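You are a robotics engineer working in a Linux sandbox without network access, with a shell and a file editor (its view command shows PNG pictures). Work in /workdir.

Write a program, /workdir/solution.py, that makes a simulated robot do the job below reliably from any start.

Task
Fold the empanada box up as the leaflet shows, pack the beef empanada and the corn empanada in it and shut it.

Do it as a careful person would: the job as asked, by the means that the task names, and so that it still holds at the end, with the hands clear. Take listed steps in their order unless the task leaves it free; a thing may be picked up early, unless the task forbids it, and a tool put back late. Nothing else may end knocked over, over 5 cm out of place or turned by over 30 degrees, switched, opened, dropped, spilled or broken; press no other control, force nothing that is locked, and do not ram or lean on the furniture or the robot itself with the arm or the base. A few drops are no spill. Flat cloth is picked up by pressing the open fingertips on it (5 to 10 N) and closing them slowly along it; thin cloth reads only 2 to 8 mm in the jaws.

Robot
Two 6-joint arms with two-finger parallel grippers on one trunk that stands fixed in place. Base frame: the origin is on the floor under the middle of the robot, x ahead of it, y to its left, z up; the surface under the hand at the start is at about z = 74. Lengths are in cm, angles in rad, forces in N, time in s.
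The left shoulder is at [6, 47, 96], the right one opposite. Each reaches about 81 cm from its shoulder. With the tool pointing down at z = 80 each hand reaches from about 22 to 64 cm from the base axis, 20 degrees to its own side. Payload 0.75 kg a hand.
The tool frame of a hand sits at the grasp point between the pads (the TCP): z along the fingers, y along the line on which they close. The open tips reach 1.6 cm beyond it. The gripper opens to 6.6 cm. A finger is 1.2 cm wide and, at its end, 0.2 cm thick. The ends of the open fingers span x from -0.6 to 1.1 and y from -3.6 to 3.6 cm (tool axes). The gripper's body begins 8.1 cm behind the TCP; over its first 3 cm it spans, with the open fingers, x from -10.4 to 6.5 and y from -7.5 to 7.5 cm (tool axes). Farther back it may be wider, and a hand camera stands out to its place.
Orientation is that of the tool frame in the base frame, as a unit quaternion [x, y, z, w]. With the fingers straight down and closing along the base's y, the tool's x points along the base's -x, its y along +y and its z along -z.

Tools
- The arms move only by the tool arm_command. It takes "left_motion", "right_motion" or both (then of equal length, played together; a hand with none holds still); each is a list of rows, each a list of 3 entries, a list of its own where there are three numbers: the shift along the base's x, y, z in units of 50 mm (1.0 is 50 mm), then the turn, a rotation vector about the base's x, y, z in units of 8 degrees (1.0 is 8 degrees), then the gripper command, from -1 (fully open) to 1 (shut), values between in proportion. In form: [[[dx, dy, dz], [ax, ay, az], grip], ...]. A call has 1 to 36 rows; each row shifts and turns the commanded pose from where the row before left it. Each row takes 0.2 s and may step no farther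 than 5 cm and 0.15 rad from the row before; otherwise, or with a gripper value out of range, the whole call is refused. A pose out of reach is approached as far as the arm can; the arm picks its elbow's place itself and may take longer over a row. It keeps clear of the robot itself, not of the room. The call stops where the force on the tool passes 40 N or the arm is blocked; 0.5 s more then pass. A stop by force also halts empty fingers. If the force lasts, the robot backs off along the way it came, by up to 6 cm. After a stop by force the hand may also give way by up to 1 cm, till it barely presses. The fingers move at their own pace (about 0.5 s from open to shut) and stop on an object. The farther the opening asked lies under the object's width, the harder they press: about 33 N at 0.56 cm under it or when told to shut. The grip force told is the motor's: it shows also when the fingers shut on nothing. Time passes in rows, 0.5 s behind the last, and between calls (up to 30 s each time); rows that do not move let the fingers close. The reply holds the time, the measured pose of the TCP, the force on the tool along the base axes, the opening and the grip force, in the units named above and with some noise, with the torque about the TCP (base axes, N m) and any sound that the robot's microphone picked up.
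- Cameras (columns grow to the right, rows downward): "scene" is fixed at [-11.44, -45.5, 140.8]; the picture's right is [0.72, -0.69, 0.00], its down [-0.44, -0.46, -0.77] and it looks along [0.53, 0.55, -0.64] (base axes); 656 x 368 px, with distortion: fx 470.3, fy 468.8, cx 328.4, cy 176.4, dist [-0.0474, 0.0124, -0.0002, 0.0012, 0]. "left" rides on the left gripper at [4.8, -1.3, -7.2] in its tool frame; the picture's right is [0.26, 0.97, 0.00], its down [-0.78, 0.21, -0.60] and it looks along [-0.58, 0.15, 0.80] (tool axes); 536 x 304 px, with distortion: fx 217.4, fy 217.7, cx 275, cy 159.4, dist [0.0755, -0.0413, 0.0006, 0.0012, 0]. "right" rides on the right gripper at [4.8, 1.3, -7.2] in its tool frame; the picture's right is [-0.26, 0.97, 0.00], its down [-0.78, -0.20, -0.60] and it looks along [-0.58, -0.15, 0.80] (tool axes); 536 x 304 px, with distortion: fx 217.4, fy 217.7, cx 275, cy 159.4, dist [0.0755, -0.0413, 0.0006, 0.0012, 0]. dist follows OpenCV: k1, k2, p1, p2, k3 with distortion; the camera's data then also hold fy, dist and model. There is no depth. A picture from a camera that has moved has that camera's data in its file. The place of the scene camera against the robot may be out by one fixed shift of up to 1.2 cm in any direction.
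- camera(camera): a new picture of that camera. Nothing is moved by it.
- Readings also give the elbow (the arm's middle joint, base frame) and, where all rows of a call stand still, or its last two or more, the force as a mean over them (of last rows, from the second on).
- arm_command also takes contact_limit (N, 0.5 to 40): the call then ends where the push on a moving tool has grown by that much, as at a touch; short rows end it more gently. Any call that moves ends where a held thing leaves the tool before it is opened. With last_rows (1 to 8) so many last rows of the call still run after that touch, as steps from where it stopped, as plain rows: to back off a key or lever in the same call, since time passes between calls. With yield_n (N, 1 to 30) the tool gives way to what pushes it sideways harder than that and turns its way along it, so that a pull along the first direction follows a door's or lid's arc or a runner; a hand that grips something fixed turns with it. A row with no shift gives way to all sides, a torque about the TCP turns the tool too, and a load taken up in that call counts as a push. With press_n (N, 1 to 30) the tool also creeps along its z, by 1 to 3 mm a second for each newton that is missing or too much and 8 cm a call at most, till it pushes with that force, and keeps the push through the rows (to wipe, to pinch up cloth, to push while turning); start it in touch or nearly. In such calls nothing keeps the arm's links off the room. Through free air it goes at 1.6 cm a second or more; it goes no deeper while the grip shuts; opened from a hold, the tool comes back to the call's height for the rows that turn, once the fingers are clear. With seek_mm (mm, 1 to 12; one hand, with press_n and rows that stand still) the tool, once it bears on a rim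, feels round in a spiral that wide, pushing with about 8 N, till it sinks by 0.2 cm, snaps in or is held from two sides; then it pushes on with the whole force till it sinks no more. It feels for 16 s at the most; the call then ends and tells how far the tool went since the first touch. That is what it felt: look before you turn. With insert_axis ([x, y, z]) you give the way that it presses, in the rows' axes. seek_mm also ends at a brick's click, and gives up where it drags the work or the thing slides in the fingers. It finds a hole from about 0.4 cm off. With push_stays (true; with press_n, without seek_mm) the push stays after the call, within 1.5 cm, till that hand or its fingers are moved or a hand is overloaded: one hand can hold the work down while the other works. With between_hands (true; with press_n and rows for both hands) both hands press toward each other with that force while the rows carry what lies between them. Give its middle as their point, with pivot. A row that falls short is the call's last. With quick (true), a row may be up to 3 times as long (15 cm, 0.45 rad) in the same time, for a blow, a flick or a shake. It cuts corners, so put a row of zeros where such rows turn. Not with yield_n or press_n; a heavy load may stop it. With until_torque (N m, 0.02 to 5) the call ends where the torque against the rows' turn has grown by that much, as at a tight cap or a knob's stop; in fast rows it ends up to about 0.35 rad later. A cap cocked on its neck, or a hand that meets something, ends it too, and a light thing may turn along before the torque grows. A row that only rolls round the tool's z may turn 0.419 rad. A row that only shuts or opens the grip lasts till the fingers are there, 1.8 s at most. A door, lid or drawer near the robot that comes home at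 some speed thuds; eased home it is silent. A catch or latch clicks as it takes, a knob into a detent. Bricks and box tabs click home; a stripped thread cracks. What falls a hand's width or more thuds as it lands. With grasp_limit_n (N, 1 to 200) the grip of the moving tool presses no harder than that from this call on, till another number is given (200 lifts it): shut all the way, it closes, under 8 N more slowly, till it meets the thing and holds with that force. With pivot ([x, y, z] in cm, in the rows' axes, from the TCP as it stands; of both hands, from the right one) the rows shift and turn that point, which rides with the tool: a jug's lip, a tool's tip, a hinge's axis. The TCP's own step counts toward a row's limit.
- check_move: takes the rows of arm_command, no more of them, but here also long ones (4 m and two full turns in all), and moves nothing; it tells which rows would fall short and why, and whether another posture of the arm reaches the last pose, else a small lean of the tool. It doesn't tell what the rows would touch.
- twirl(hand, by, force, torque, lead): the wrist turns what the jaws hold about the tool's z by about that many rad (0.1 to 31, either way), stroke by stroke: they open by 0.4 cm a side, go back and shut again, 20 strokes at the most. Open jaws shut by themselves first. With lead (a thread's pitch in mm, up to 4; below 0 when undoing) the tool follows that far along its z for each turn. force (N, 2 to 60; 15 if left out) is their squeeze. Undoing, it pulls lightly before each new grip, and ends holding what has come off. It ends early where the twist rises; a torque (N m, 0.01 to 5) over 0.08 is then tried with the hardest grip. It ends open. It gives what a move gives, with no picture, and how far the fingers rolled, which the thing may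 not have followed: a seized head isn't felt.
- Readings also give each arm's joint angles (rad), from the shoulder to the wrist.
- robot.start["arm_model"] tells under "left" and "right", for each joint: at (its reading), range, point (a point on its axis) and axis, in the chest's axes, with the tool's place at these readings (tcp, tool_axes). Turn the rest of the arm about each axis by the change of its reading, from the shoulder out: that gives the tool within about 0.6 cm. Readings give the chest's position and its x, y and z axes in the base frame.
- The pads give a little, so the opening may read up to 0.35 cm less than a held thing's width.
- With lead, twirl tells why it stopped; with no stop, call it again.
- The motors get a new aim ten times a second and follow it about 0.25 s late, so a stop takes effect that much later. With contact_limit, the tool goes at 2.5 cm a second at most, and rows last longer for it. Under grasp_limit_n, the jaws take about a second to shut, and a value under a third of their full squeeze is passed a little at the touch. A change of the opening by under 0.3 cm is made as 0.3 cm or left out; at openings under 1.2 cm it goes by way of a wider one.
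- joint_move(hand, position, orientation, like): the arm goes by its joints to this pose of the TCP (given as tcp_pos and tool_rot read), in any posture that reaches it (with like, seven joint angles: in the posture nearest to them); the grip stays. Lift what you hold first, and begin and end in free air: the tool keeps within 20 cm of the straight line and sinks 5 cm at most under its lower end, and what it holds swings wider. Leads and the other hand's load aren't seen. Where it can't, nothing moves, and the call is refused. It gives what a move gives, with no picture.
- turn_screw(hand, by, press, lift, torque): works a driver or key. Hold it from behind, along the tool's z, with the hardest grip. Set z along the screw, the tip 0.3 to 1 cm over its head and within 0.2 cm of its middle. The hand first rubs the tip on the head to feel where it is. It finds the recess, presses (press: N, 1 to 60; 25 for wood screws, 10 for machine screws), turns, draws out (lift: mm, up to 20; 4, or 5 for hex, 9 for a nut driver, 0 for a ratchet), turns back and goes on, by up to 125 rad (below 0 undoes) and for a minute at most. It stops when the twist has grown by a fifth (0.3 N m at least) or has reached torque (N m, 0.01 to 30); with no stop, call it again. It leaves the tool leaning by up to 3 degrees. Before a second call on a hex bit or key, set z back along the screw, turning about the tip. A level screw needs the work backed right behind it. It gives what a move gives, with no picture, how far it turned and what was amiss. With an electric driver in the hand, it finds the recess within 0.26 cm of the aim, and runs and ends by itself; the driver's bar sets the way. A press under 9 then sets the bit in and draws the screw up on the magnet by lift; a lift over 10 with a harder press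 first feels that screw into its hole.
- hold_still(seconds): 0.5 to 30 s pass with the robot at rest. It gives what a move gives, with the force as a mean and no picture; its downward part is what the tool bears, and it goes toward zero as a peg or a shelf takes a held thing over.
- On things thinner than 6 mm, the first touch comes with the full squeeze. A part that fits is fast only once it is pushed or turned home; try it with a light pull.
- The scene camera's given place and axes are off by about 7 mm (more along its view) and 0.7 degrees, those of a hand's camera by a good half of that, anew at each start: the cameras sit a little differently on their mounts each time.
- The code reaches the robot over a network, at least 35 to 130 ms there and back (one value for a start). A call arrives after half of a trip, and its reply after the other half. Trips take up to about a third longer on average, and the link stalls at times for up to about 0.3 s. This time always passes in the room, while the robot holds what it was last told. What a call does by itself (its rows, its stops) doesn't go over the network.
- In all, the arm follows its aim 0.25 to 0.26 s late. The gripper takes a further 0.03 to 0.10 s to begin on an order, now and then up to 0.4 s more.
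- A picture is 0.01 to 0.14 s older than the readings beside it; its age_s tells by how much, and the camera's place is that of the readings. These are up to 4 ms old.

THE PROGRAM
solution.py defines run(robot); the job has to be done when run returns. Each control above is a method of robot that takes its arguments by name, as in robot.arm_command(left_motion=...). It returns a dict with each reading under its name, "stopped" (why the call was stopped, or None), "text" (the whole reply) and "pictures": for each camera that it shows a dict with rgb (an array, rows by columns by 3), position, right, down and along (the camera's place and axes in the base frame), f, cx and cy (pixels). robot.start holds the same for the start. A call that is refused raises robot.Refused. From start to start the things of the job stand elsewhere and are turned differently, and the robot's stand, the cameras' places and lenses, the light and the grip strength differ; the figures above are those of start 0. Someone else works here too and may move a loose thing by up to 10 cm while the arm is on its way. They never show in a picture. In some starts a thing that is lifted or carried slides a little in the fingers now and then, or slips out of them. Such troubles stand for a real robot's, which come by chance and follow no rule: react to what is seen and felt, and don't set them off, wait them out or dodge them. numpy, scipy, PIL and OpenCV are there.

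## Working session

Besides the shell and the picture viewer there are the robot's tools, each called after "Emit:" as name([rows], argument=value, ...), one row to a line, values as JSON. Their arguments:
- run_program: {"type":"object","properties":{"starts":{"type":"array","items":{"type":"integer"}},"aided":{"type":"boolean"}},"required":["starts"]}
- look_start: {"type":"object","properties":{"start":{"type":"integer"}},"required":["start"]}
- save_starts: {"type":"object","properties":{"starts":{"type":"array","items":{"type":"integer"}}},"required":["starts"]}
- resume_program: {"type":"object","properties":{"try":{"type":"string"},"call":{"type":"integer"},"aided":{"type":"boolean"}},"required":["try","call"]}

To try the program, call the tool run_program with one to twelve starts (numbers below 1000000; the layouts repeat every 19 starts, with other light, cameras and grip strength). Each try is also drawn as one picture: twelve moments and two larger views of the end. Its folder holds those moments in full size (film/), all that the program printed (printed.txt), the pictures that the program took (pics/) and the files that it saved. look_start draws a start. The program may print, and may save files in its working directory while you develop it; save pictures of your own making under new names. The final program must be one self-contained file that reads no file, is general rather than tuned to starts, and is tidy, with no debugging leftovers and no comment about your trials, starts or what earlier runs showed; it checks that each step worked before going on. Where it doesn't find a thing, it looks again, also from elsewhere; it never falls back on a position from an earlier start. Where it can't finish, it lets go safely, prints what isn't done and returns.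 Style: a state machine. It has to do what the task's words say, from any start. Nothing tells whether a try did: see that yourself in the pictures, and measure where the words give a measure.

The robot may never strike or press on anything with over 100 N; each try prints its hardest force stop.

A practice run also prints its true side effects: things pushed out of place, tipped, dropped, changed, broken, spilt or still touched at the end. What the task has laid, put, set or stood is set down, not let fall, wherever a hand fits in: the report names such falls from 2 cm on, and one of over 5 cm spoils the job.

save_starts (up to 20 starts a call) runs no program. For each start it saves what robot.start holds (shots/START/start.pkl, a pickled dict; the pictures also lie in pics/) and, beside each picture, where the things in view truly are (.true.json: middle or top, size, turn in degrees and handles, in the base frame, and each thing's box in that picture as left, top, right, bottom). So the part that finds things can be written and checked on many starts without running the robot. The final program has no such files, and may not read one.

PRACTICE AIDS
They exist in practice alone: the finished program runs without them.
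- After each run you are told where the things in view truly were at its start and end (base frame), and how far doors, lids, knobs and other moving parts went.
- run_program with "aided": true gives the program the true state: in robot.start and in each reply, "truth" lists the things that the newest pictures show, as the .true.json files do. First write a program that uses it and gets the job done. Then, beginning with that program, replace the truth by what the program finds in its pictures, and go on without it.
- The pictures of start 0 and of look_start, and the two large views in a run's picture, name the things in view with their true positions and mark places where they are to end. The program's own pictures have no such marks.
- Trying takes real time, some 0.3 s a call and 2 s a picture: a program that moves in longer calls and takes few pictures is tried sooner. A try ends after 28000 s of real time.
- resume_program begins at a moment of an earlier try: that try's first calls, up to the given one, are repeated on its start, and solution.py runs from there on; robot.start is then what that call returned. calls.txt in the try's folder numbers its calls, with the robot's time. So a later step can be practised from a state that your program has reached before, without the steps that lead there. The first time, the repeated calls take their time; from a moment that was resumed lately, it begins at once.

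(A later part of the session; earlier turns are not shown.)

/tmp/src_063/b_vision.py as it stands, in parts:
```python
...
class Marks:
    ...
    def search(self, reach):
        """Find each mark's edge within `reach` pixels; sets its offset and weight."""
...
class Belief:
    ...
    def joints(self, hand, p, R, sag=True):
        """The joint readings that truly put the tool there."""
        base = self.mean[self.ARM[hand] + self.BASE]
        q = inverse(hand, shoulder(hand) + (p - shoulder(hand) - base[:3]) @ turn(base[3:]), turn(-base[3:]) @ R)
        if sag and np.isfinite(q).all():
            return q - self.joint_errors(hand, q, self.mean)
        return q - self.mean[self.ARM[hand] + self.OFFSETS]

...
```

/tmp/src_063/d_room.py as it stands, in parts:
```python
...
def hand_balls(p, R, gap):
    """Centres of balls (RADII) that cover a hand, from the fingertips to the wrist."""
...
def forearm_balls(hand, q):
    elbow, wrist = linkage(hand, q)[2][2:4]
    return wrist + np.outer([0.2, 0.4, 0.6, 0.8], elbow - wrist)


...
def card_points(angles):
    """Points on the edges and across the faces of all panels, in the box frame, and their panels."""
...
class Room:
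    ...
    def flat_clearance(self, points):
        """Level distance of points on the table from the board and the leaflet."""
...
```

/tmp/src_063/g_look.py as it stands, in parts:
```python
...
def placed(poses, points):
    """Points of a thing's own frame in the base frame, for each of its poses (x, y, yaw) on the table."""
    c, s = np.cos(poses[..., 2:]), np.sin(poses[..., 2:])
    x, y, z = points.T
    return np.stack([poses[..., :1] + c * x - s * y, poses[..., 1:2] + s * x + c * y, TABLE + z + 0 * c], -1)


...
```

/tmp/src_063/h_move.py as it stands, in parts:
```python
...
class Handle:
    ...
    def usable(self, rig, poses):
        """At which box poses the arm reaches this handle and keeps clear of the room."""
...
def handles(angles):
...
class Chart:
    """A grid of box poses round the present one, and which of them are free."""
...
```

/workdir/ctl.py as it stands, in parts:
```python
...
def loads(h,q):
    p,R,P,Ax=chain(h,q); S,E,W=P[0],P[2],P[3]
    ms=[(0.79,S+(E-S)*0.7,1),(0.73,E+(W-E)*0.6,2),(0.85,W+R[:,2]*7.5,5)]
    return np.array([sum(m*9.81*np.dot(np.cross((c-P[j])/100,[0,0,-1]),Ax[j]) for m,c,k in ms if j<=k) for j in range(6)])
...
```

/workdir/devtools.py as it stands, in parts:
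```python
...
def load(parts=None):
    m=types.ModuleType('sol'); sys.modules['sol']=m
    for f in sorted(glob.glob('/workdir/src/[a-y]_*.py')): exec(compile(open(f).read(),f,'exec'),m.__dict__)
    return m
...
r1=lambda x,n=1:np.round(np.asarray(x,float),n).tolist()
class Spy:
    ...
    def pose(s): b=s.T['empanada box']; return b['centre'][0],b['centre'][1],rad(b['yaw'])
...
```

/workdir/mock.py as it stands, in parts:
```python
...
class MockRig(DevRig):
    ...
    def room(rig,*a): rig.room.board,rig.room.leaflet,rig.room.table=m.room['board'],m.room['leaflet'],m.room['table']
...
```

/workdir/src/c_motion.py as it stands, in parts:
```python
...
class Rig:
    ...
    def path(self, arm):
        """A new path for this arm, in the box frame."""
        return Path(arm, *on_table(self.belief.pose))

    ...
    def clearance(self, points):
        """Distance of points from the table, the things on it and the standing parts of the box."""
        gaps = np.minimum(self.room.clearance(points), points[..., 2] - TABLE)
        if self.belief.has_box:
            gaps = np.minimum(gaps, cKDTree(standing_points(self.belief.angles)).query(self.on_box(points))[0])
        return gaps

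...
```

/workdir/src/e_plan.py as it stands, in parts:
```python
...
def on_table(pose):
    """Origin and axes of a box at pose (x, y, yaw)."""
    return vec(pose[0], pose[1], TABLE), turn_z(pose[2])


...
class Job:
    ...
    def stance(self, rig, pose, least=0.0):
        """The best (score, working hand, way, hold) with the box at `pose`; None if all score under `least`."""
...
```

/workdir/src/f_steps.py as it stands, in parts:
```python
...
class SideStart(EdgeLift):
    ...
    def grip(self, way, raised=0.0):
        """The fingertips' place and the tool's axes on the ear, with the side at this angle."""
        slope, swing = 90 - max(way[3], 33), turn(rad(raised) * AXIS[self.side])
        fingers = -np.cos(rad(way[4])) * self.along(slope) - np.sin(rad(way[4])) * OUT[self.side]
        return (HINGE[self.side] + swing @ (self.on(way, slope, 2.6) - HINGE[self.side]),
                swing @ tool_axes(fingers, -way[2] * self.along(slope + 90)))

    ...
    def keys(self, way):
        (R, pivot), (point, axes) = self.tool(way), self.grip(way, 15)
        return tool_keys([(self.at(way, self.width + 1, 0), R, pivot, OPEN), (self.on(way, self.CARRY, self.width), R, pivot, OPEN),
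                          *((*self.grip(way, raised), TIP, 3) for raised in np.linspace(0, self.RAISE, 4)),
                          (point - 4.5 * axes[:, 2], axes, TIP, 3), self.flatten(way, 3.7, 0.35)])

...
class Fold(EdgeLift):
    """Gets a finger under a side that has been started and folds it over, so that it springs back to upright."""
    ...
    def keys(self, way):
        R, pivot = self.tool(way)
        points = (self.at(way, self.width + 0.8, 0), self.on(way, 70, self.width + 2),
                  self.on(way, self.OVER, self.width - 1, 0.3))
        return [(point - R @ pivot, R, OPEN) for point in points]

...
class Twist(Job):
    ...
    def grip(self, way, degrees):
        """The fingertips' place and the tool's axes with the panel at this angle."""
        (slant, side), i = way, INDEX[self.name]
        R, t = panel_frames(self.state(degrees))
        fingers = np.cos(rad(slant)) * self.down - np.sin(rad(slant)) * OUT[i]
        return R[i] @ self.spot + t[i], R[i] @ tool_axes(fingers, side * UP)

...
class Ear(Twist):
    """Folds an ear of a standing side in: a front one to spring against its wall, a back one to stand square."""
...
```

```bash
cd /workdir && cat mock.py && cat src/d_room.py && cat mockall
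```

```text
"kinematic stand-in for the robot with perfect seeing, to test planning: python3 mock.py START..."
import sys,os,runpy,copy,traceback; sys.path.insert(0,'/workdir')
from devtools import *
import devtools,vis0
class Mock:
    class Refused(Exception): pass
    def __init__(s,i):
        s.start=pickle.load(open(f'/workdir/shots/{i}/start.pkl','rb')); s.th={t['name']:t for t in vis0.startthings(i)}; s.room=pickle.load(open(f'/workdir/v/room{i}.pkl','rb'))
        s.start['truth']=[]; s.r={k:v for k,v in s.start.items() if k!='pictures'}; s.r['text']='heard: click'
        s.c={h:(vec(s.r[h+'_tcp_pos']),Rotation.from_quat(s.r[h+'_tool_rot']).as_matrix()) for h in SIGN}; s.rows=0; s.calls=0; s.pics=0; s.lim=200
        s.loose=[vec(*s.th[n]['centre'][:2],rad(s.th[n]['yaw'])) for n in ('beef empanada','corn empanada')]; s.packed=[]
    def reply(s):
        s.calls+=1; s.r['time_s']=s.rows*0.2
        for h,(p,R) in s.c.items():
            s.r[h+'_tcp_pos']=p.tolist(); s.r[h+'_tool_rot']=Rotation.from_matrix(R).as_quat().tolist(); s.r[h+'_joint angles']=np.insert(inverse(h,p,R),2,0).tolist()
        return dict(s.r)
    def arm_command(s,**k):
        s.lim=k.get('grasp_limit_n',s.lim)
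        for h in SIGN:
            rows=k.get(h+'_motion') or []; assert len(rows)<=36
            for d,w,g in rows:
                assert norm(d)<=1 and norm(w)*rad(8)<=0.15 and -1<=g<=1,(d,w,g)
                s.c[h]=(s.c[h][0]+5*vec(d),turn(vec(w)*rad(8))@s.c[h][1]); s.r[h+'_opening']=max(0.3 if s.lim>10 else 4.2,3.3*(1-g)); s.rows+=1
        return s.reply()
    def hold_still(s,seconds): s.rows+=5*seconds; return s.reply()
    def joint_move(s,hand,position,orientation,like): s.c[hand]=(vec(position),Rotation.from_quat(orientation).as_matrix()); return s.reply()
    def camera(s,camera): s.pics+=1; return dict(s.reply(),pictures={camera:None})
class MockRig(DevRig):
    def view(s,camera,picture=None):
        if picture is not None: s.__dict__.setdefault('first',{})[camera]=Rig.view(s,camera,picture)
        else: s.robot.camera(camera=camera)
        v=copy.copy(s.first[camera]); v.n=0; v.marks=types.SimpleNamespace(matched=np.ones(99,bool),hidden=np.zeros(99,bool))
        if camera in s.arms: a=s.arms[camera]; v.t=a.read_p+a.read_R@v.mount[1]
        return v
SET=Pack.set_down
def patch(m):
    def find(belief,*a): belief.expect_box(*m.room['box'],1,.1); return belief
    def room(rig,*a): rig.room.board,rig.room.leaflet,rig.room.table=m.room['board'],m.room['leaflet'],m.room['table']
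    def down(s,rig,arm,way,frame,pose):
        SET(s,rig,arm,way,frame,pose)
        if pose==s.place: m.loose=[p for p in m.loose if norm((p-s.pastry)[:2])>1]; m.packed.append(vec(way[3]*3.2,0.6,0))
    ORIG['match_box']=lambda *a:True; S.explain=lambda b,*a:b; S.find_box=find; S.map_room=room; Belief.calibrate_mount=lambda *a:True; S.locate_board=lambda *a:(m.room['board'],1)
    ORIG['find_pastries']=lambda rig,v:m.loose+[vec(*placed(rig.belief.pose,p[None])[0,:2],rig.belief.pose[2]+np.pi/2) for p in m.packed]; Pack.set_down=down; Pack.check_place=lambda *a:0
if __name__=='__main__':
  for i in sys.argv[1:]:
    os.makedirs(f'/tmp/mock/{i}',exist_ok=True); os.chdir(f'/tmp/mock/{i}'); m=Mock(int(i)); patch(m); t=time.time(); out=sys.stdout; sys.stdout=open('printed.txt','w')
    p=drive(m,rig=MockRig,stop=lambda p:sum(p.troubles.values())>=2); sys.stdout=out
    L=open('log.txt').read().split('\n')
    print(i,p.state,f'{m.rows*0.2:.0f}s {m.calls}c {m.pics}p cpu{time.time()-t:.0f}',' '.join('M' if l[:4]=='MOVE' else l[:90] if l[0]=='!' else l.split()[1][:2]+re.search(r' (\d\.\d)\d (.)',l).expand(r'\2\1') for l in L if l[:4] in('MOVE','JOB ') or l[:2]=='!!'),flush=True)


# ---------------------------------------------------------------- keeping clear

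PLATE_FRONT, PLATE_TOP = 18.0, 83.5
BOARD_HALF, BOARD_LOADED = vec(7.5, 10.5), 3.5
LEAFLET_HALF, LEAFLET_DEEP, LEAFLET_HIGH = 21.0, 19.3, 26.5
FINGER_BALLS = vec([0.4, 0.2, 0.7, 0.8], [0.4, 0.6, -1.3, 1.4], [0.3, 1.3, -3.8, 2.2], [0.1, 2.0, -6.3, 2.6])
BODY_BALLS = vec([0, 5.2, -10, 2.6], [0, -5.2, -10, 2.6], [0, 0, -10, 3.0], [-4.5, 0, -13, 2.6], [-8, 0, -12, 3.2],
                 [4.2, 0, -9, 2.4], [0, 0, -14.5, 3.8], [0, 0, -19.5, 3.6])
FINGER_HULL = vec([-0.08, 0, 1.67], [0.91, 0, 1.67], [0.91, 0.2, 1.67], [-1.8, 0, -5.6], [2.35, 1.7, -3.2], [-1.8, 5, -5.6],
                  [1.6, 5, -4.4])
RADII = np.concatenate([FINGER_BALLS[:, 3].repeat(2), BODY_BALLS[:, 3]])
BODY = slice(2 * len(FINGER_BALLS), None)


def hand_balls(p, R, gap):
    """Centres of balls (RADII) that cover a hand, from the fingertips to the wrist."""
    sides = np.tile([1, -1], len(FINGER_BALLS))
    local = np.concatenate([FINGER_BALLS[:, :3].repeat(2, 0), BODY_BALLS[:, :3]])
    local[:len(sides), 1] *= sides
    spread = np.concatenate([sides, np.zeros(len(BODY_BALLS))])[:, None] * EY / 2
    local = local + spread * np.asarray(gap)[..., None, None]
    return p[..., None, :] + local @ np.swapaxes(R, -1, -2)


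def forearm_balls(hand, q):
    elbow, wrist = linkage(hand, q)[2][2:4]
    return wrist + np.outer([0.2, 0.4, 0.6, 0.8], elbow - wrist)


def apart(a, radii_a, b, radii_b):
    """The gap between each set of balls in `a` and each set in `b`."""
    gaps = [(cdist(a.reshape(-1, 3), balls) - radii_b).min(1).reshape(len(a), -1) - radii_a for balls in b]
    return np.min(gaps, 2).T


def beyond_rectangle(points, pose, half):
    """Level distance of points from a rectangle at pose (x, y, yaw); negative inside."""
    local = np.abs((points[..., :2] - pose[:2]) @ turn_z(pose[2])[:2, :2]) - half
    return norm(np.maximum(local, 0), axis=-1) + np.minimum(local.max(-1), 0)


def card_points(angles):
    """Points on the edges and across the faces of all panels, in the box frame, and their panels."""
    R, t = panel_frames(angles)
    middles = vec([[*outline.mean(0), HALF] for outline in OUTLINE])
    rim, panel = EDGE_POINT[::2], EDGE_PANEL[::2]
    points = np.concatenate([rim, (rim + middles[panel])[::2] / 2, middles])
    panel = np.concatenate([panel, panel[::2], np.arange(COUNT)])
    return apply(R[panel], points) + t[panel], panel


def standing_points(*states):
    """Points of the panels that stand up from the table in any of these states."""
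    points = np.concatenate([card_points(angles)[0] for angles in states])
    return np.concatenate([points[points[:, 2] > 0.9], [[0, 0, -99]]])


class Room:
    """The table top (a convex outline), the serving board and the leaflet's foot (x, y, yaw each)."""

    def __init__(self):
        self.table = self.board = self.leaflet = None

    def clearance(self, points):
        """Distance of points from the robot's plate, the loaded board and the leaning leaflet."""
        x, height = points[..., 0], points[..., 2] - TABLE
        gap = np.hypot(np.maximum(x - PLATE_FRONT, 0), np.maximum(points[..., 2] - PLATE_TOP, 0))
        if self.board is not None:
            gap = np.minimum(gap, np.hypot(np.maximum(beyond_rectangle(points, self.board, BOARD_HALF), 0),
                                           np.maximum(height - BOARD_LOADED, 0)))
        if self.leaflet is not None:
            local = (points[..., :2] - self.leaflet[:2]) @ turn_z(self.leaflet[2])[:2, :2]
            slope = unit(vec(LEAFLET_DEEP, LEAFLET_HIGH))
            face = np.maximum(height * slope[0] - local[..., 0] * slope[1], height - LEAFLET_HIGH)
            gap = np.minimum(gap, np.hypot(np.maximum(face, 0), np.maximum(np.abs(local[..., 1]) - LEAFLET_HALF, 0)))
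        return gap

    def flat_clearance(self, points):
        """Level distance of points on the table from the board and the leaflet."""
        gap = np.full(points.shape[:-1], 99.0)
        if self.board is not None:
            gap = beyond_rectangle(points, self.board, BOARD_HALF)
        if self.leaflet is not None:
            middle = self.leaflet + turn_z(self.leaflet[2]) @ EX * LEAFLET_DEEP / 2
            gap = np.minimum(gap, beyond_rectangle(points, middle, vec(LEAFLET_DEEP / 2, LEAFLET_HALF)))
        return gap

    def inside_table(self, points):
        return -beyond_outline(self.table, points[..., :2])

    def bare_table(self, eye, rays):
        """Which rays end on the bare table top."""
        points = eye + rays * (TABLE - eye[2]) / np.minimum(rays[:, 2:], -1e-3)
        return (self.inside_table(points) > 0.5) & (self.flat_clearance(points) > 0.5)
#!/bin/bash
export OMP_NUM_THREADS=1 OPENBLAS_NUM_THREADS=1; cd /workdir; L=${@:-$(seq 0 18)}
echo $L | tr ' ' '\n' | xargs -P2 -n1 python3 mock.py 2>/tmp/mockerr.txt | sort -n > /tmp/mockall.txt
```

```bash
cd /workdir && cat > /tmp/d4.py <<'E'
import sys; sys.path.insert(0,'/workdir')
from devtools import *
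def load_snap(run,n):
    own,rg=pickle.loads(pickle.load(open(glob.glob(f'/workdir/runs/{run}*')[0]+'/snaps.pkl','rb'))[n])
    rig=Rig.__new__(Rig); rig.__dict__.update(rg); rig.dead_ends=[]; rig.setbacks=defaultdict(list); rig.left,rig.right=rig.arms['left'],rig.arms['right']; return own,rig
if __name__=='__main__':
    own,rig=load_snap('066_start4',108)
    print(r1(rig.belief.pose,2),r1(deg(rig.belief.angles),0),r1(rig.room.board,2),r1(rig.room.leaflet,2),r1(rig.room.table))
    hs=sorted(handles(rig.belief.angles),key=lambda h:h.cost); print(len(hs),[ (h.hand[0],r1(h.point),int(h.usable(rig,rig.belief.pose[None])[0])) for h in hs])
    ch=Chart(rig,True); print('room',ch.room[ch.start],ch.free.sum())
    c=ch.search(hs[:48]); print(np.isfinite(c).sum()); P=ch.poses[np.isfinite(c)]; print(P.min(0),P.max(0))
    card=card_points(rig.belief.angles)[0]; pts=placed(rig.belief.pose[None],card)
    print(rig.room.flat_clearance(pts[:,card[:,2]<4]).min(), norm(pts[...,:2],axis=-1).min()-TRUNK_RADIUS, rig.room.clearance(pts[:,card[:,2]>3]).min())
    j=Fold('side-',rig.belief.angles); 
    import matplotlib
E
python3 /tmp/d4.py 2>&1 | tail -8; python3 - <<'E'
import sys; sys.path.insert(0,'/workdir')
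from devtools import *
a=cv2.imread(sorted(glob.glob('/workdir/runs/066_start4/film/*'))[-1]); print(a.shape); cv2.imwrite('/workdir/v/a.png',a)
E
```

```text
room -0.5425287540789476 5230
1
[39.15772451 11.66486808  2.54622087] [39.15772451 11.66486808  2.54622087]
-0.49075801768102423 -0.5425287540789476 6.921708893017609
Traceback (most recent call last):
  File "/tmp/d4.py", line 15, in <module>
    import matplotlib
ModuleNotFoundError: No module named 'matplotlib'
(400, 640, 3)
```

View /workdir/v/a.png

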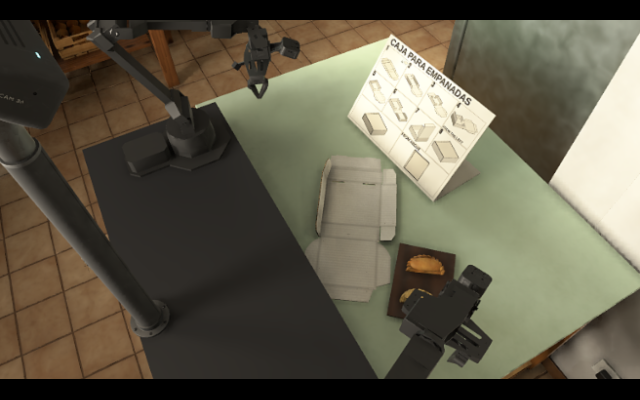

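```bash
cd /workdir && for r in 066_start2 066_start3 066_start7 066_start14 066_start17 065_start9; do echo $r; grep -v ' fit \|take_hold\|CHECK\|JUMP' runs/$r/log.txt | sed -n '/JOB TopCrease/,/INSPECT/p' | grep 'JOB\|touch\|lift_edge\|perform\|INSP' | cut -c1-140; done
```

```text
066_start2
JOB TopCrease top 0.64 left (0, 0, 1, 22) hold ([0.0, 5.0], 40) at [35.6, 19.2],-180 cpu4
232 touch_down |l e[0.05,-0.16,-0.01] 0.3 F[2,-4,14] | 34.8,18.9,-180 
233 lift_edge |l e[0.8,1.12,-0.03] 2.3 F[-1,-4,-3] |r e[0.45,0.34,-0.13] 2.1 F[-0,10,27] | 34.8,18.9,-180 F=24 T=12 I=11
236 perform |l e[-0.07,-0.18,-0.14] 0.4 F[-2,-2,-8] o0.2/24 | 34.8,18.9,-180 z0.1 t1 F=66 T=0.7 I=3.7 B=0.9 S+=76 S-=75 Ef+=82 Ef-=82
237 perform |l e[-0.41,-0.3,0.01] 0.4 F[3,-5,5] o0.22/24 | 34.7,18.9,-180 F=67 I=5.6 B=0 S+=75 S-=74
238 perform |l e[-0.46,-0.21,0.65] 0.6 F[0,-3,8] o0.27/24 | 34.7,18.9,-180 F=8 T=106 I=15 S-=75 Ef+=75 Ef-=75
240 perform |l e[-0.15,0.13,0.07] 0.3 F[1,-1,-3] o3.04/0 | 34.7,18.9,-180 F=17 T=63 I=9 Ef+=72 Ef-=72
246 INSPECT err[0.6, 0.2],0.1 S+~84(75) S-~82(75) | 34.9,19.2,-180  cpu2
066_start3
JOB TopCrease top 0.17 left (0, 0, 1, 22) hold ([0.0, 5.0], 31) at [33.1, 19.6],-177 cpu13
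303 touch_down |l e[0.2,-0.12,-0.09] 0.4 F[1,-4,15] | 32.7,20.4,-175 
304 lift_edge |l e[0.73,0.84,-0.14] 1.9 F[0,-4,-2] |r e[0.12,0.03,-0.09] 0.6 F[1,10,24] | 32.8,20.5,-175 F=20 T=15 I=13
307 perform |l e[-0.05,-0.32,-0.2] 0.4 F[-1,-3,-7] o0.2/30 | 32.7,20.6,-175 z0.2 t2 F=64 T=2.2 I=2.9 B=1.8 S+=75 S-=74 Ef+=81 Ef-=81
308 perform |l e[-0.13,-0.19,-0.18] 0.1 F[4,-6,5] o0.24/30 | 32.7,20.6,-175 F=70 T=0 I=5.7 B=0 S+=74 Ef+=83 Ef-=83
309 perform |l e[-0.16,-0.58,0.39] 0.9 F[4,-6,10] o0.37/30 | 32.7,20.6,-175 F=3.7 T=95 I=28 Ef+=73 Ef-=73
311 perform |l e[0.03,-0.02,-0.24] 0.2 F[0,-0,-3] o3.03/0 | 32.8,20.6,-175 F=12 T=66 I=9 Ef+=73 Ef-=72
318 INSPECT err[0.1, -0.7],-1.1 L~52(43) S+~81(74) S-~82(74) | 32.9,20.7,-175  cpu3
066_start7
JOB TopCrease top 0.64 left (0, 0, 1, 22) hold ([0.0, 5.0], 40) at [33.7, 20.4],180 cpu6
211 touch_down |l e[-0.08,-0.13,-0.08] 0.2 F[2,-5,16] | 33.5,21.0,-179 
212 lift_edge |l e[0.02,0.44,0.08] 1.0 F[1,-11,4] |r e[0.49,0.32,-0.04] 1.5 F[-0,8,25] | 33.5,21.0,-179 T=22 I=34
215 perform |l e[-0.08,-0.28,-0.31] 0.5 F[-0,-4,-6] o0.19/32 | 33.5,21.0,-179 z0.1 t1 F=63 T=3.3 I=4.0 B=0.8 S+=74 S-=75 Ef+=80 Ef-=81
216 perform |l e[-0.2,-0.37,-0.16] 0.2 F[2,-5,7] o0.22/33 | 33.5,21.0,-179 F=64 T=4.0 I=7 B=0 S+=73 S-=74
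217 perform |l e[-0.23,-0.05,0.22] 0.3 F[4,-3,7] o0.28/33 | 33.5,21.0,-179 F=2.1 T=108 I=20 S+=74 Ef+=76 Ef-=76
219 perform |l e[-0.09,0.01,-0.23] 0.2 F[1,-0,-3] o3.02/0 | 33.5,21.0,-179 F=11 T=66 I=11 Ef+=72 Ef-=73
227 INSPECT err[0.4, -0.9],-1.5 F~20(11) S+~81(74) S-~81(74) | 33.7,21.3,-179  cpu3
066_start14
JOB TopCrease top 0.59 left (0, 0, 1, 22) hold ([0.0, 5.0], 40) at [33.5, 20.4],178 cpu4
236 touch_down |l e[0.18,-0.04,0.02] 0.3 F[2,-3,10] | 33.7,20.2,178 
237 lift_edge |l e[0.34,0.69,0.23] 1.7 F[-1,-8,2] |r e[0.4,0.56,-0.2] 2.7 F[-1,5,27] | 33.7,20.2,178 T=25 I=35
240 perform |l e[0.05,-0.28,-0.08] 0.4 F[-3,-3,-6] o0.2/32 | 33.7,20.2,179 z0.2 t2 F=62 T=4.1 I=3.3 B=1.6 S+=76 S-=76 Ef+=81 Ef-=81
241 perform |l e[-0.01,-0.42,-0.07] 0.6 F[1,-4,4] o0.23/32 | 33.7,20.2,179 F=64 T=4.2 I=5.3 B=0 S+=75
242 perform |l e[-0.03,-0.06,0.41] 0.3 F[3,-4,6] o0.25/32 | 33.7,20.2,179 F=4.9 T=110 I=15 S+=76 Ef+=76 Ef-=76
244 perform |l e[0.16,0.05,0.09] 0.2 F[1,0,-3] o3.02/0 | 33.7,20.2,179 F=14 T=65 I=10 Ef+=72 Ef-=72
250 INSPECT err[-0.1, -0.1],-0.0 S+~82(76) S-~84(76) | 33.9,20.5,178  cpu2
066_start17
JOB TopCrease top 0.64 left (0, 0, 1, 22) hold ([0.0, 5.0], 40) at [31.5, 22.6],178 cpu4
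239 INSPECT err[0.3, 0.4],-0.5  | 31.1,22.1,178  cpu2
JOB TopCrease top 0.64 left (0, 0, 1, 22) hold ([0.0, 5.0], 40) at [31.4, 22.5],177 cpu0
249 touch_down |l e[0.1,0.09,-0.02] 0.5 F[0,-2,7] | 30.9,21.8,178 
250 lift_edge |l e[0.73,1.28,-0.07] 2.6 F[-0,-4,-4] |r e[0.27,0.87,-1.54] 3.2 F[0,6,24] | 30.9,21.8,178 F=25 T=10 I=9
253 perform |l e[-0.02,-0.05,-0.09] 0.2 F[-1,-3,-8] o0.2/32 | 30.9,21.8,178 z0.1 t1 F=63 T=1.5 I=5.2 B=1.2 S+=75 S-=75 Ef+=80 Ef-=81
254 perform |l e[-0.02,-0.29,-0.14] 0.3 F[-2,-4,3] o0.23/33 | 30.9,21.8,178 T=3.1 I=8 B=0 S+=74 S-=74 Ef-=80
255 perform |l e[-0.04,0.19,0.31] 0.1 F[3,-1,7] o0.25/33 | 30.9,21.8,178 F=3.8 T=110 I=15 Ef+=76 Ef-=76
257 perform |l e[0.04,0.16,-0] 0.2 F[0,0,-3] o3.02/0 | 30.9,21.8,178 F=14 T=66 I=10 Ef+=73 Ef-=72
263 INSPECT err[0.3, 0.6],-0.5 S+~81(74) S-~82(74) | 31.0,21.9,178  cpu2
065_start9
JOB TopCrease top 0.64 left (0, 0, 1, 22) hold ([0.0, 5.0], 40) at [32.4, 20.6],-176 cpu4
211 touch_down |l e[0.21,-0.03,0.02] 0.4 F[3,-4,13] | 32.3,20.1,-177 
212 lift_edge |l e[0.34,0.9,0.26] 1.8 F[-1,-9,4] |r e[0.15,0.28,0.05] 1.2 F[3,13,29] | 32.3,20.1,-176 T=13 I=51
215 perform |l e[-0.03,-0.24,-0.07] 0.6 F[-5,-2,-7] o0.19/33 | 32.3,20.1,-176 z0.2 t2 F=63 T=-1.8 I=8 B=1.7 S+=75 S-=75 Ef+=81 Ef-=81
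216 perform |l e[-0.23,-0.29,0.04] 0.6 F[3,-5,6] o0.22/33 | 32.3,20.1,-176 F=67 I=10 B=0 S+=74 S-=74 Ef+=82 Ef-=82
217 perform |l e[-0.25,-0.04,0.4] 0.4 F[1,-2,6] o0.26/33 | 32.3,20.1,-176 F=4.8 T=106 I=20 S+=75 S-=75 Ef+=77 Ef-=77
219 perform |l e[0.05,0.09,0.07] 0.1 F[-0,1,-3] o3.05/0 | 32.3,20.1,-176 F=15 T=64 I=16 Ef+=72 Ef-=72
225 INSPECT err[-0.0, 0.0],-0.1 T~70(63) I~10(16) S+~82(75) S-~82(75) | 32.6,20.4,-176 T=63 cpu2
```

```bash
cd /workdir && grep -v ' fit ' runs/066_start3/log.txt | grep -B8 -A3 'blocked' | cut -c1-230 | head -30; grep -n 'def park' -A16 src/g_look.py; grep -n 'PARKED *=' -A2 src/*.py
```

```text
== 196 ears t=593 wall=1006 cpu=53
JOB Ear back ear+ 0.77 left (0, 1) hold ([-3.3, 19.5], 31) at [40.3, 30.7],141 cpu0
199 CHECK_BOX err[0.1, -0.7],-1.4  | 40.2,31.1,142  cpu0
200 take_hold |r e[0.42,0,-0] 0.3 F[-1,-1,8] | 40.2,31.1,142 
201 take_hold |r e[0.44,0.04,-0.04] 0.5 F[3,-3,17] | 40.2,31.0,142 
202 take_hold |r e[0.46,0.05,-0.08] 0.6 F[1,-8,23] | 40.2,31.0,142 
204 CHECK_BOX err[-0.0, -0.4],-0.7  | 40.2,31.0,142  cpu0
205 perform |l e[-0.03,-0.11,0.02] 0.4 F[-3,-1,0] o0.2/30 | 40.2,31.0,142 S+=84 Eb+=10
206 STOP at key 10 stopped in row 11 (left hand): the arm was blocked (hand on the other arm); the commanded pose is now the measured one 38.5,30.9,153 B=-1.1 L=0.9 S+=83 Eb+=39 W-=1.1
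206 perform |l e[0,0,-0] 0.0 F[-1,2,1] o0.2/30 | 38.5,30.9,153  stopped in row 11 (left hand): the arm was blocked (hand on the other arm); the commanded pose is now the measured one TROUBLE stopped in row 11 (left hand): the arm 
!! ears: Trouble stopped in row 11 (left hand): the arm was blocked (hand on the other arm); the commanded pose is now the measured one @ ears do run perform play play play
207 let_go |l e[-0.21,0.24,-0.06] 0.4 F[0,0,-3] o2.21/0 | 38.5,30.9,153 B=-1.0 L=0.8 S+=81 Eb+=15
208 let_go |r e[-0.35,0.01,-0.45] 0.4 F[4,7,-2] | 38.5,30.9,153 B=-0.9 L=0.7
209 JUMP left [-0.01, 0.007, 0.004, 0.001, -0.003, -0.02]
181:def parked(hand):
182-    return PARKED[hand], tool_axes(-UP, turn_z(SIGN[hand] * 0.4) @ EY)
183-
184-
185:def park(rig, *arms):
186-    for arm in arms:
187-        if norm(arm.aim()[0] - PARKED[arm.hand]) > 3:
188-            rig.travel(arm, *parked(arm.hand))
189-
190-
191-def viewpoints(rig, arm, target, distances, aims=(43,)):
192-    """Reachable tool poses, with their joint angles, from which a hand's camera sees a point so far off the fingers."""
193-    eyes = vec([CAMERA_PLACE + distance * turn_y(-rad(aim)) @ UP for distance in distances for aim in aims])
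194-    R = vec([tool_axes(leaning(toward, lean), np.cross(UP, toward))
195-             for toward in turn_z(rad(np.arange(0, 360, 20))) @ EX for lean in (-30, -15, 0, 15, 30)])
196-    p, R = np.concatenate([target - R @ eye for eye in eyes]), np.concatenate([R] * len(eyes))
197-    q = rig.belief.joints(arm.hand, p, R, sag=False)
198-    clear = (rig.clearance(hand_balls(p, R, OPEN)) - RADII).min(1)
199-    good = (joint_margin(q) > 0.1) & (clear > 4) & (np.abs(q[:, 3]) < 1.3) & (q[:, 4] > 0.5) & (p[:, 2] > TABLE + 11)
200-    return p[good], R[good], q[good]
201-
src/g_look.py:168:PARKED = {'left': vec(27, 42, 100), 'right': vec(27, -38, 100)}
src/g_look.py-169-LOOKOUTS = {'left': ((38, 22), (46, 36), (36, 6)), 'right': ((42, -20), (48, -8), (34, -30))}
src/g_look.py-170-ANYWHERE = vec(40, 20, 0), (20, 28, np.pi / 2)
```

```bash
cd /workdir && cat > /tmp/d3.py <<'E'
import sys; sys.path.insert(0,'/workdir'); sys.path.insert(0,'/tmp')
from d4 import *
own,rig=load_snap('066_start3',196)
b=rig.belief; j=Ear('back ear+',b.angles); st=j.stance(rig,b.pose); print(st[:3],st[3].spot,st[3].lean)
_,hand,way,hold=st; o,ax=on_table(b.pose)
def limbs(h,p,R,gap):
    q=b.joints(h,o+ax@p,ax@R,sag=False); return hand_balls(o+ax@p,ax@R,gap),forearm_balls(h,q)
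H=limbs(OTHER[hand],*hold.keys[0])
for a in range(0,151,15):
    pt,R=j.grip(way,a); W=limbs(hand,pt-R@TIP,R,0.2)
    D=cdist(W[0],H[0])-RADII[:,None]-RADII
    print(a,'hh',r1(D.min()),np.unravel_index(D.argmin(),D.shape),'hand-fore',r1((cdist(W[0],H[1])-RADII[:,None]-3.3).min()),'fore-hand',r1((cdist(W[1],H[0])-RADII-3.3).min()),'ff',r1((cdist(W[1],H[1])-6.6).min()))
print(j.sweep)
E
python3 /tmp/d3.py; sed -n 325,360p src/f_steps.py
```

```text
(np.float64(0.773656221089651), 'left', (0, 1)) [-3.3 19.5  0.3] 31
0 hh 4.6 (np.int64(8), np.int64(12)) hand-fore 17.5 fore-hand 15.7 ff 26.2
15 hh 2.6 (np.int64(12), np.int64(12)) hand-fore 15.5 fore-hand 15.1 ff 25.6
30 hh -0.2 (np.int64(12), np.int64(12)) hand-fore 14.4 fore-hand 14.6 ff 25.3
45 hh -1.6 (np.int64(12), np.int64(12)) hand-fore 14.6 fore-hand 14.3 ff 25.3
60 hh -0.4 (np.int64(12), np.int64(12)) hand-fore 16.0 fore-hand 14.3 ff 25.5
75 hh 2.3 (np.int64(12), np.int64(12)) hand-fore 18.3 fore-hand 14.5 ff 25.9
90 hh 4.6 (np.int64(9), np.int64(12)) hand-fore 20.8 fore-hand 14.9 ff 26.6
105 hh 4.6 (np.int64(9), np.int64(12)) hand-fore 21.1 fore-hand 15.5 ff 27.4
120 hh 5.3 (np.int64(9), np.int64(12)) hand-fore 22.0 fore-hand 16.2 ff 28.3
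135 hh 6.5 (np.int64(9), np.int64(12)) hand-fore 23.3 fore-hand 17.0 ff 29.2
150 hh 8.1 (np.int64(9), np.int64(12)) hand-fore 24.8 fore-hand 17.8 ff 30.1
(np.float64(10.369606646500968), np.float64(80.18480332325048), 90.0, 150)
    A stop tells where the fingertip behind the lid goes: how far inside the crease, how far behind the lid and how
    far up along it; then the tool's roll round the crease, the jaws' gap, and by how much the lid is raised.
    """

    ENTER = ((1.8, 1.2, 9.5, 30, OPEN, 0), (2.0, 1.0, 0, 30, OPEN, 0), (2.0, 1.0, 0, 30, OPEN, 6))
    CLOSE = ((3.0, 0.55, 0, 46, 5.9, 6), (3.0, 0.45, 0, 37, 4.9, 6), (3.0, 0.35, 0, 27, 4.1, 6),
             (3.0, 0.2, 0, 15, 3.2, 6), (3.0, 0.1, 0, 4, 2.2, 6), (3.0, 0.1, 0, 0, 0, 6))
    LEAVE = ((3.0, 0.1, 0, 0, 5.0, 0), (3.0, 0.1, 10, 0, 5.0, 0))

    def __init__(self, name, angles):
        self.name, self.angles, self.ways = name, angles, (1, -1)
        self.outcome, self.watched = {name: 98}, (name, 'lid', 'flap')
        self.prepare(holds_on(['floor'], standing_points(angles, self.raised(6))))

    def raised(self, degrees):
        return with_angle(self.angles, 'lid', deg(self.angles[INDEX['lid']]) + degrees)

    def load(self, way, spots):
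        return 2 * norm(spots - self.pose(way, self.CLOSE[-1])[0], axis=1)

    def pose(self, side, stop):
        (inside, behind, higher, roll, gap, raised), i = stop, INDEX[self.name]
        R, t = (part[INDEX['lid']] for part in panel_frames(self.raised(raised)))
        point = vec(HINGE[i, 0], 21.9 + higher, -behind) - inside * OUT[i]
        gap = gap * (gap > 2)
        return R @ point + t, R @ turn(-rad(roll) * AXIS[i]) @ tool_axes(-EY, side * UP), finger(-side, gap), gap

    def hover(self, way):
        return self.pose(way, self.ENTER[0])

    def keys(self, way):
        return tool_keys(self.pose(way, stop) for stop in self.ENTER + self.CLOSE + self.LEAVE)

    def follow(self, rig, arm, way, stops):
        path = rig.path(arm)
        for start, end in zip(stops, stops[1:]):
```

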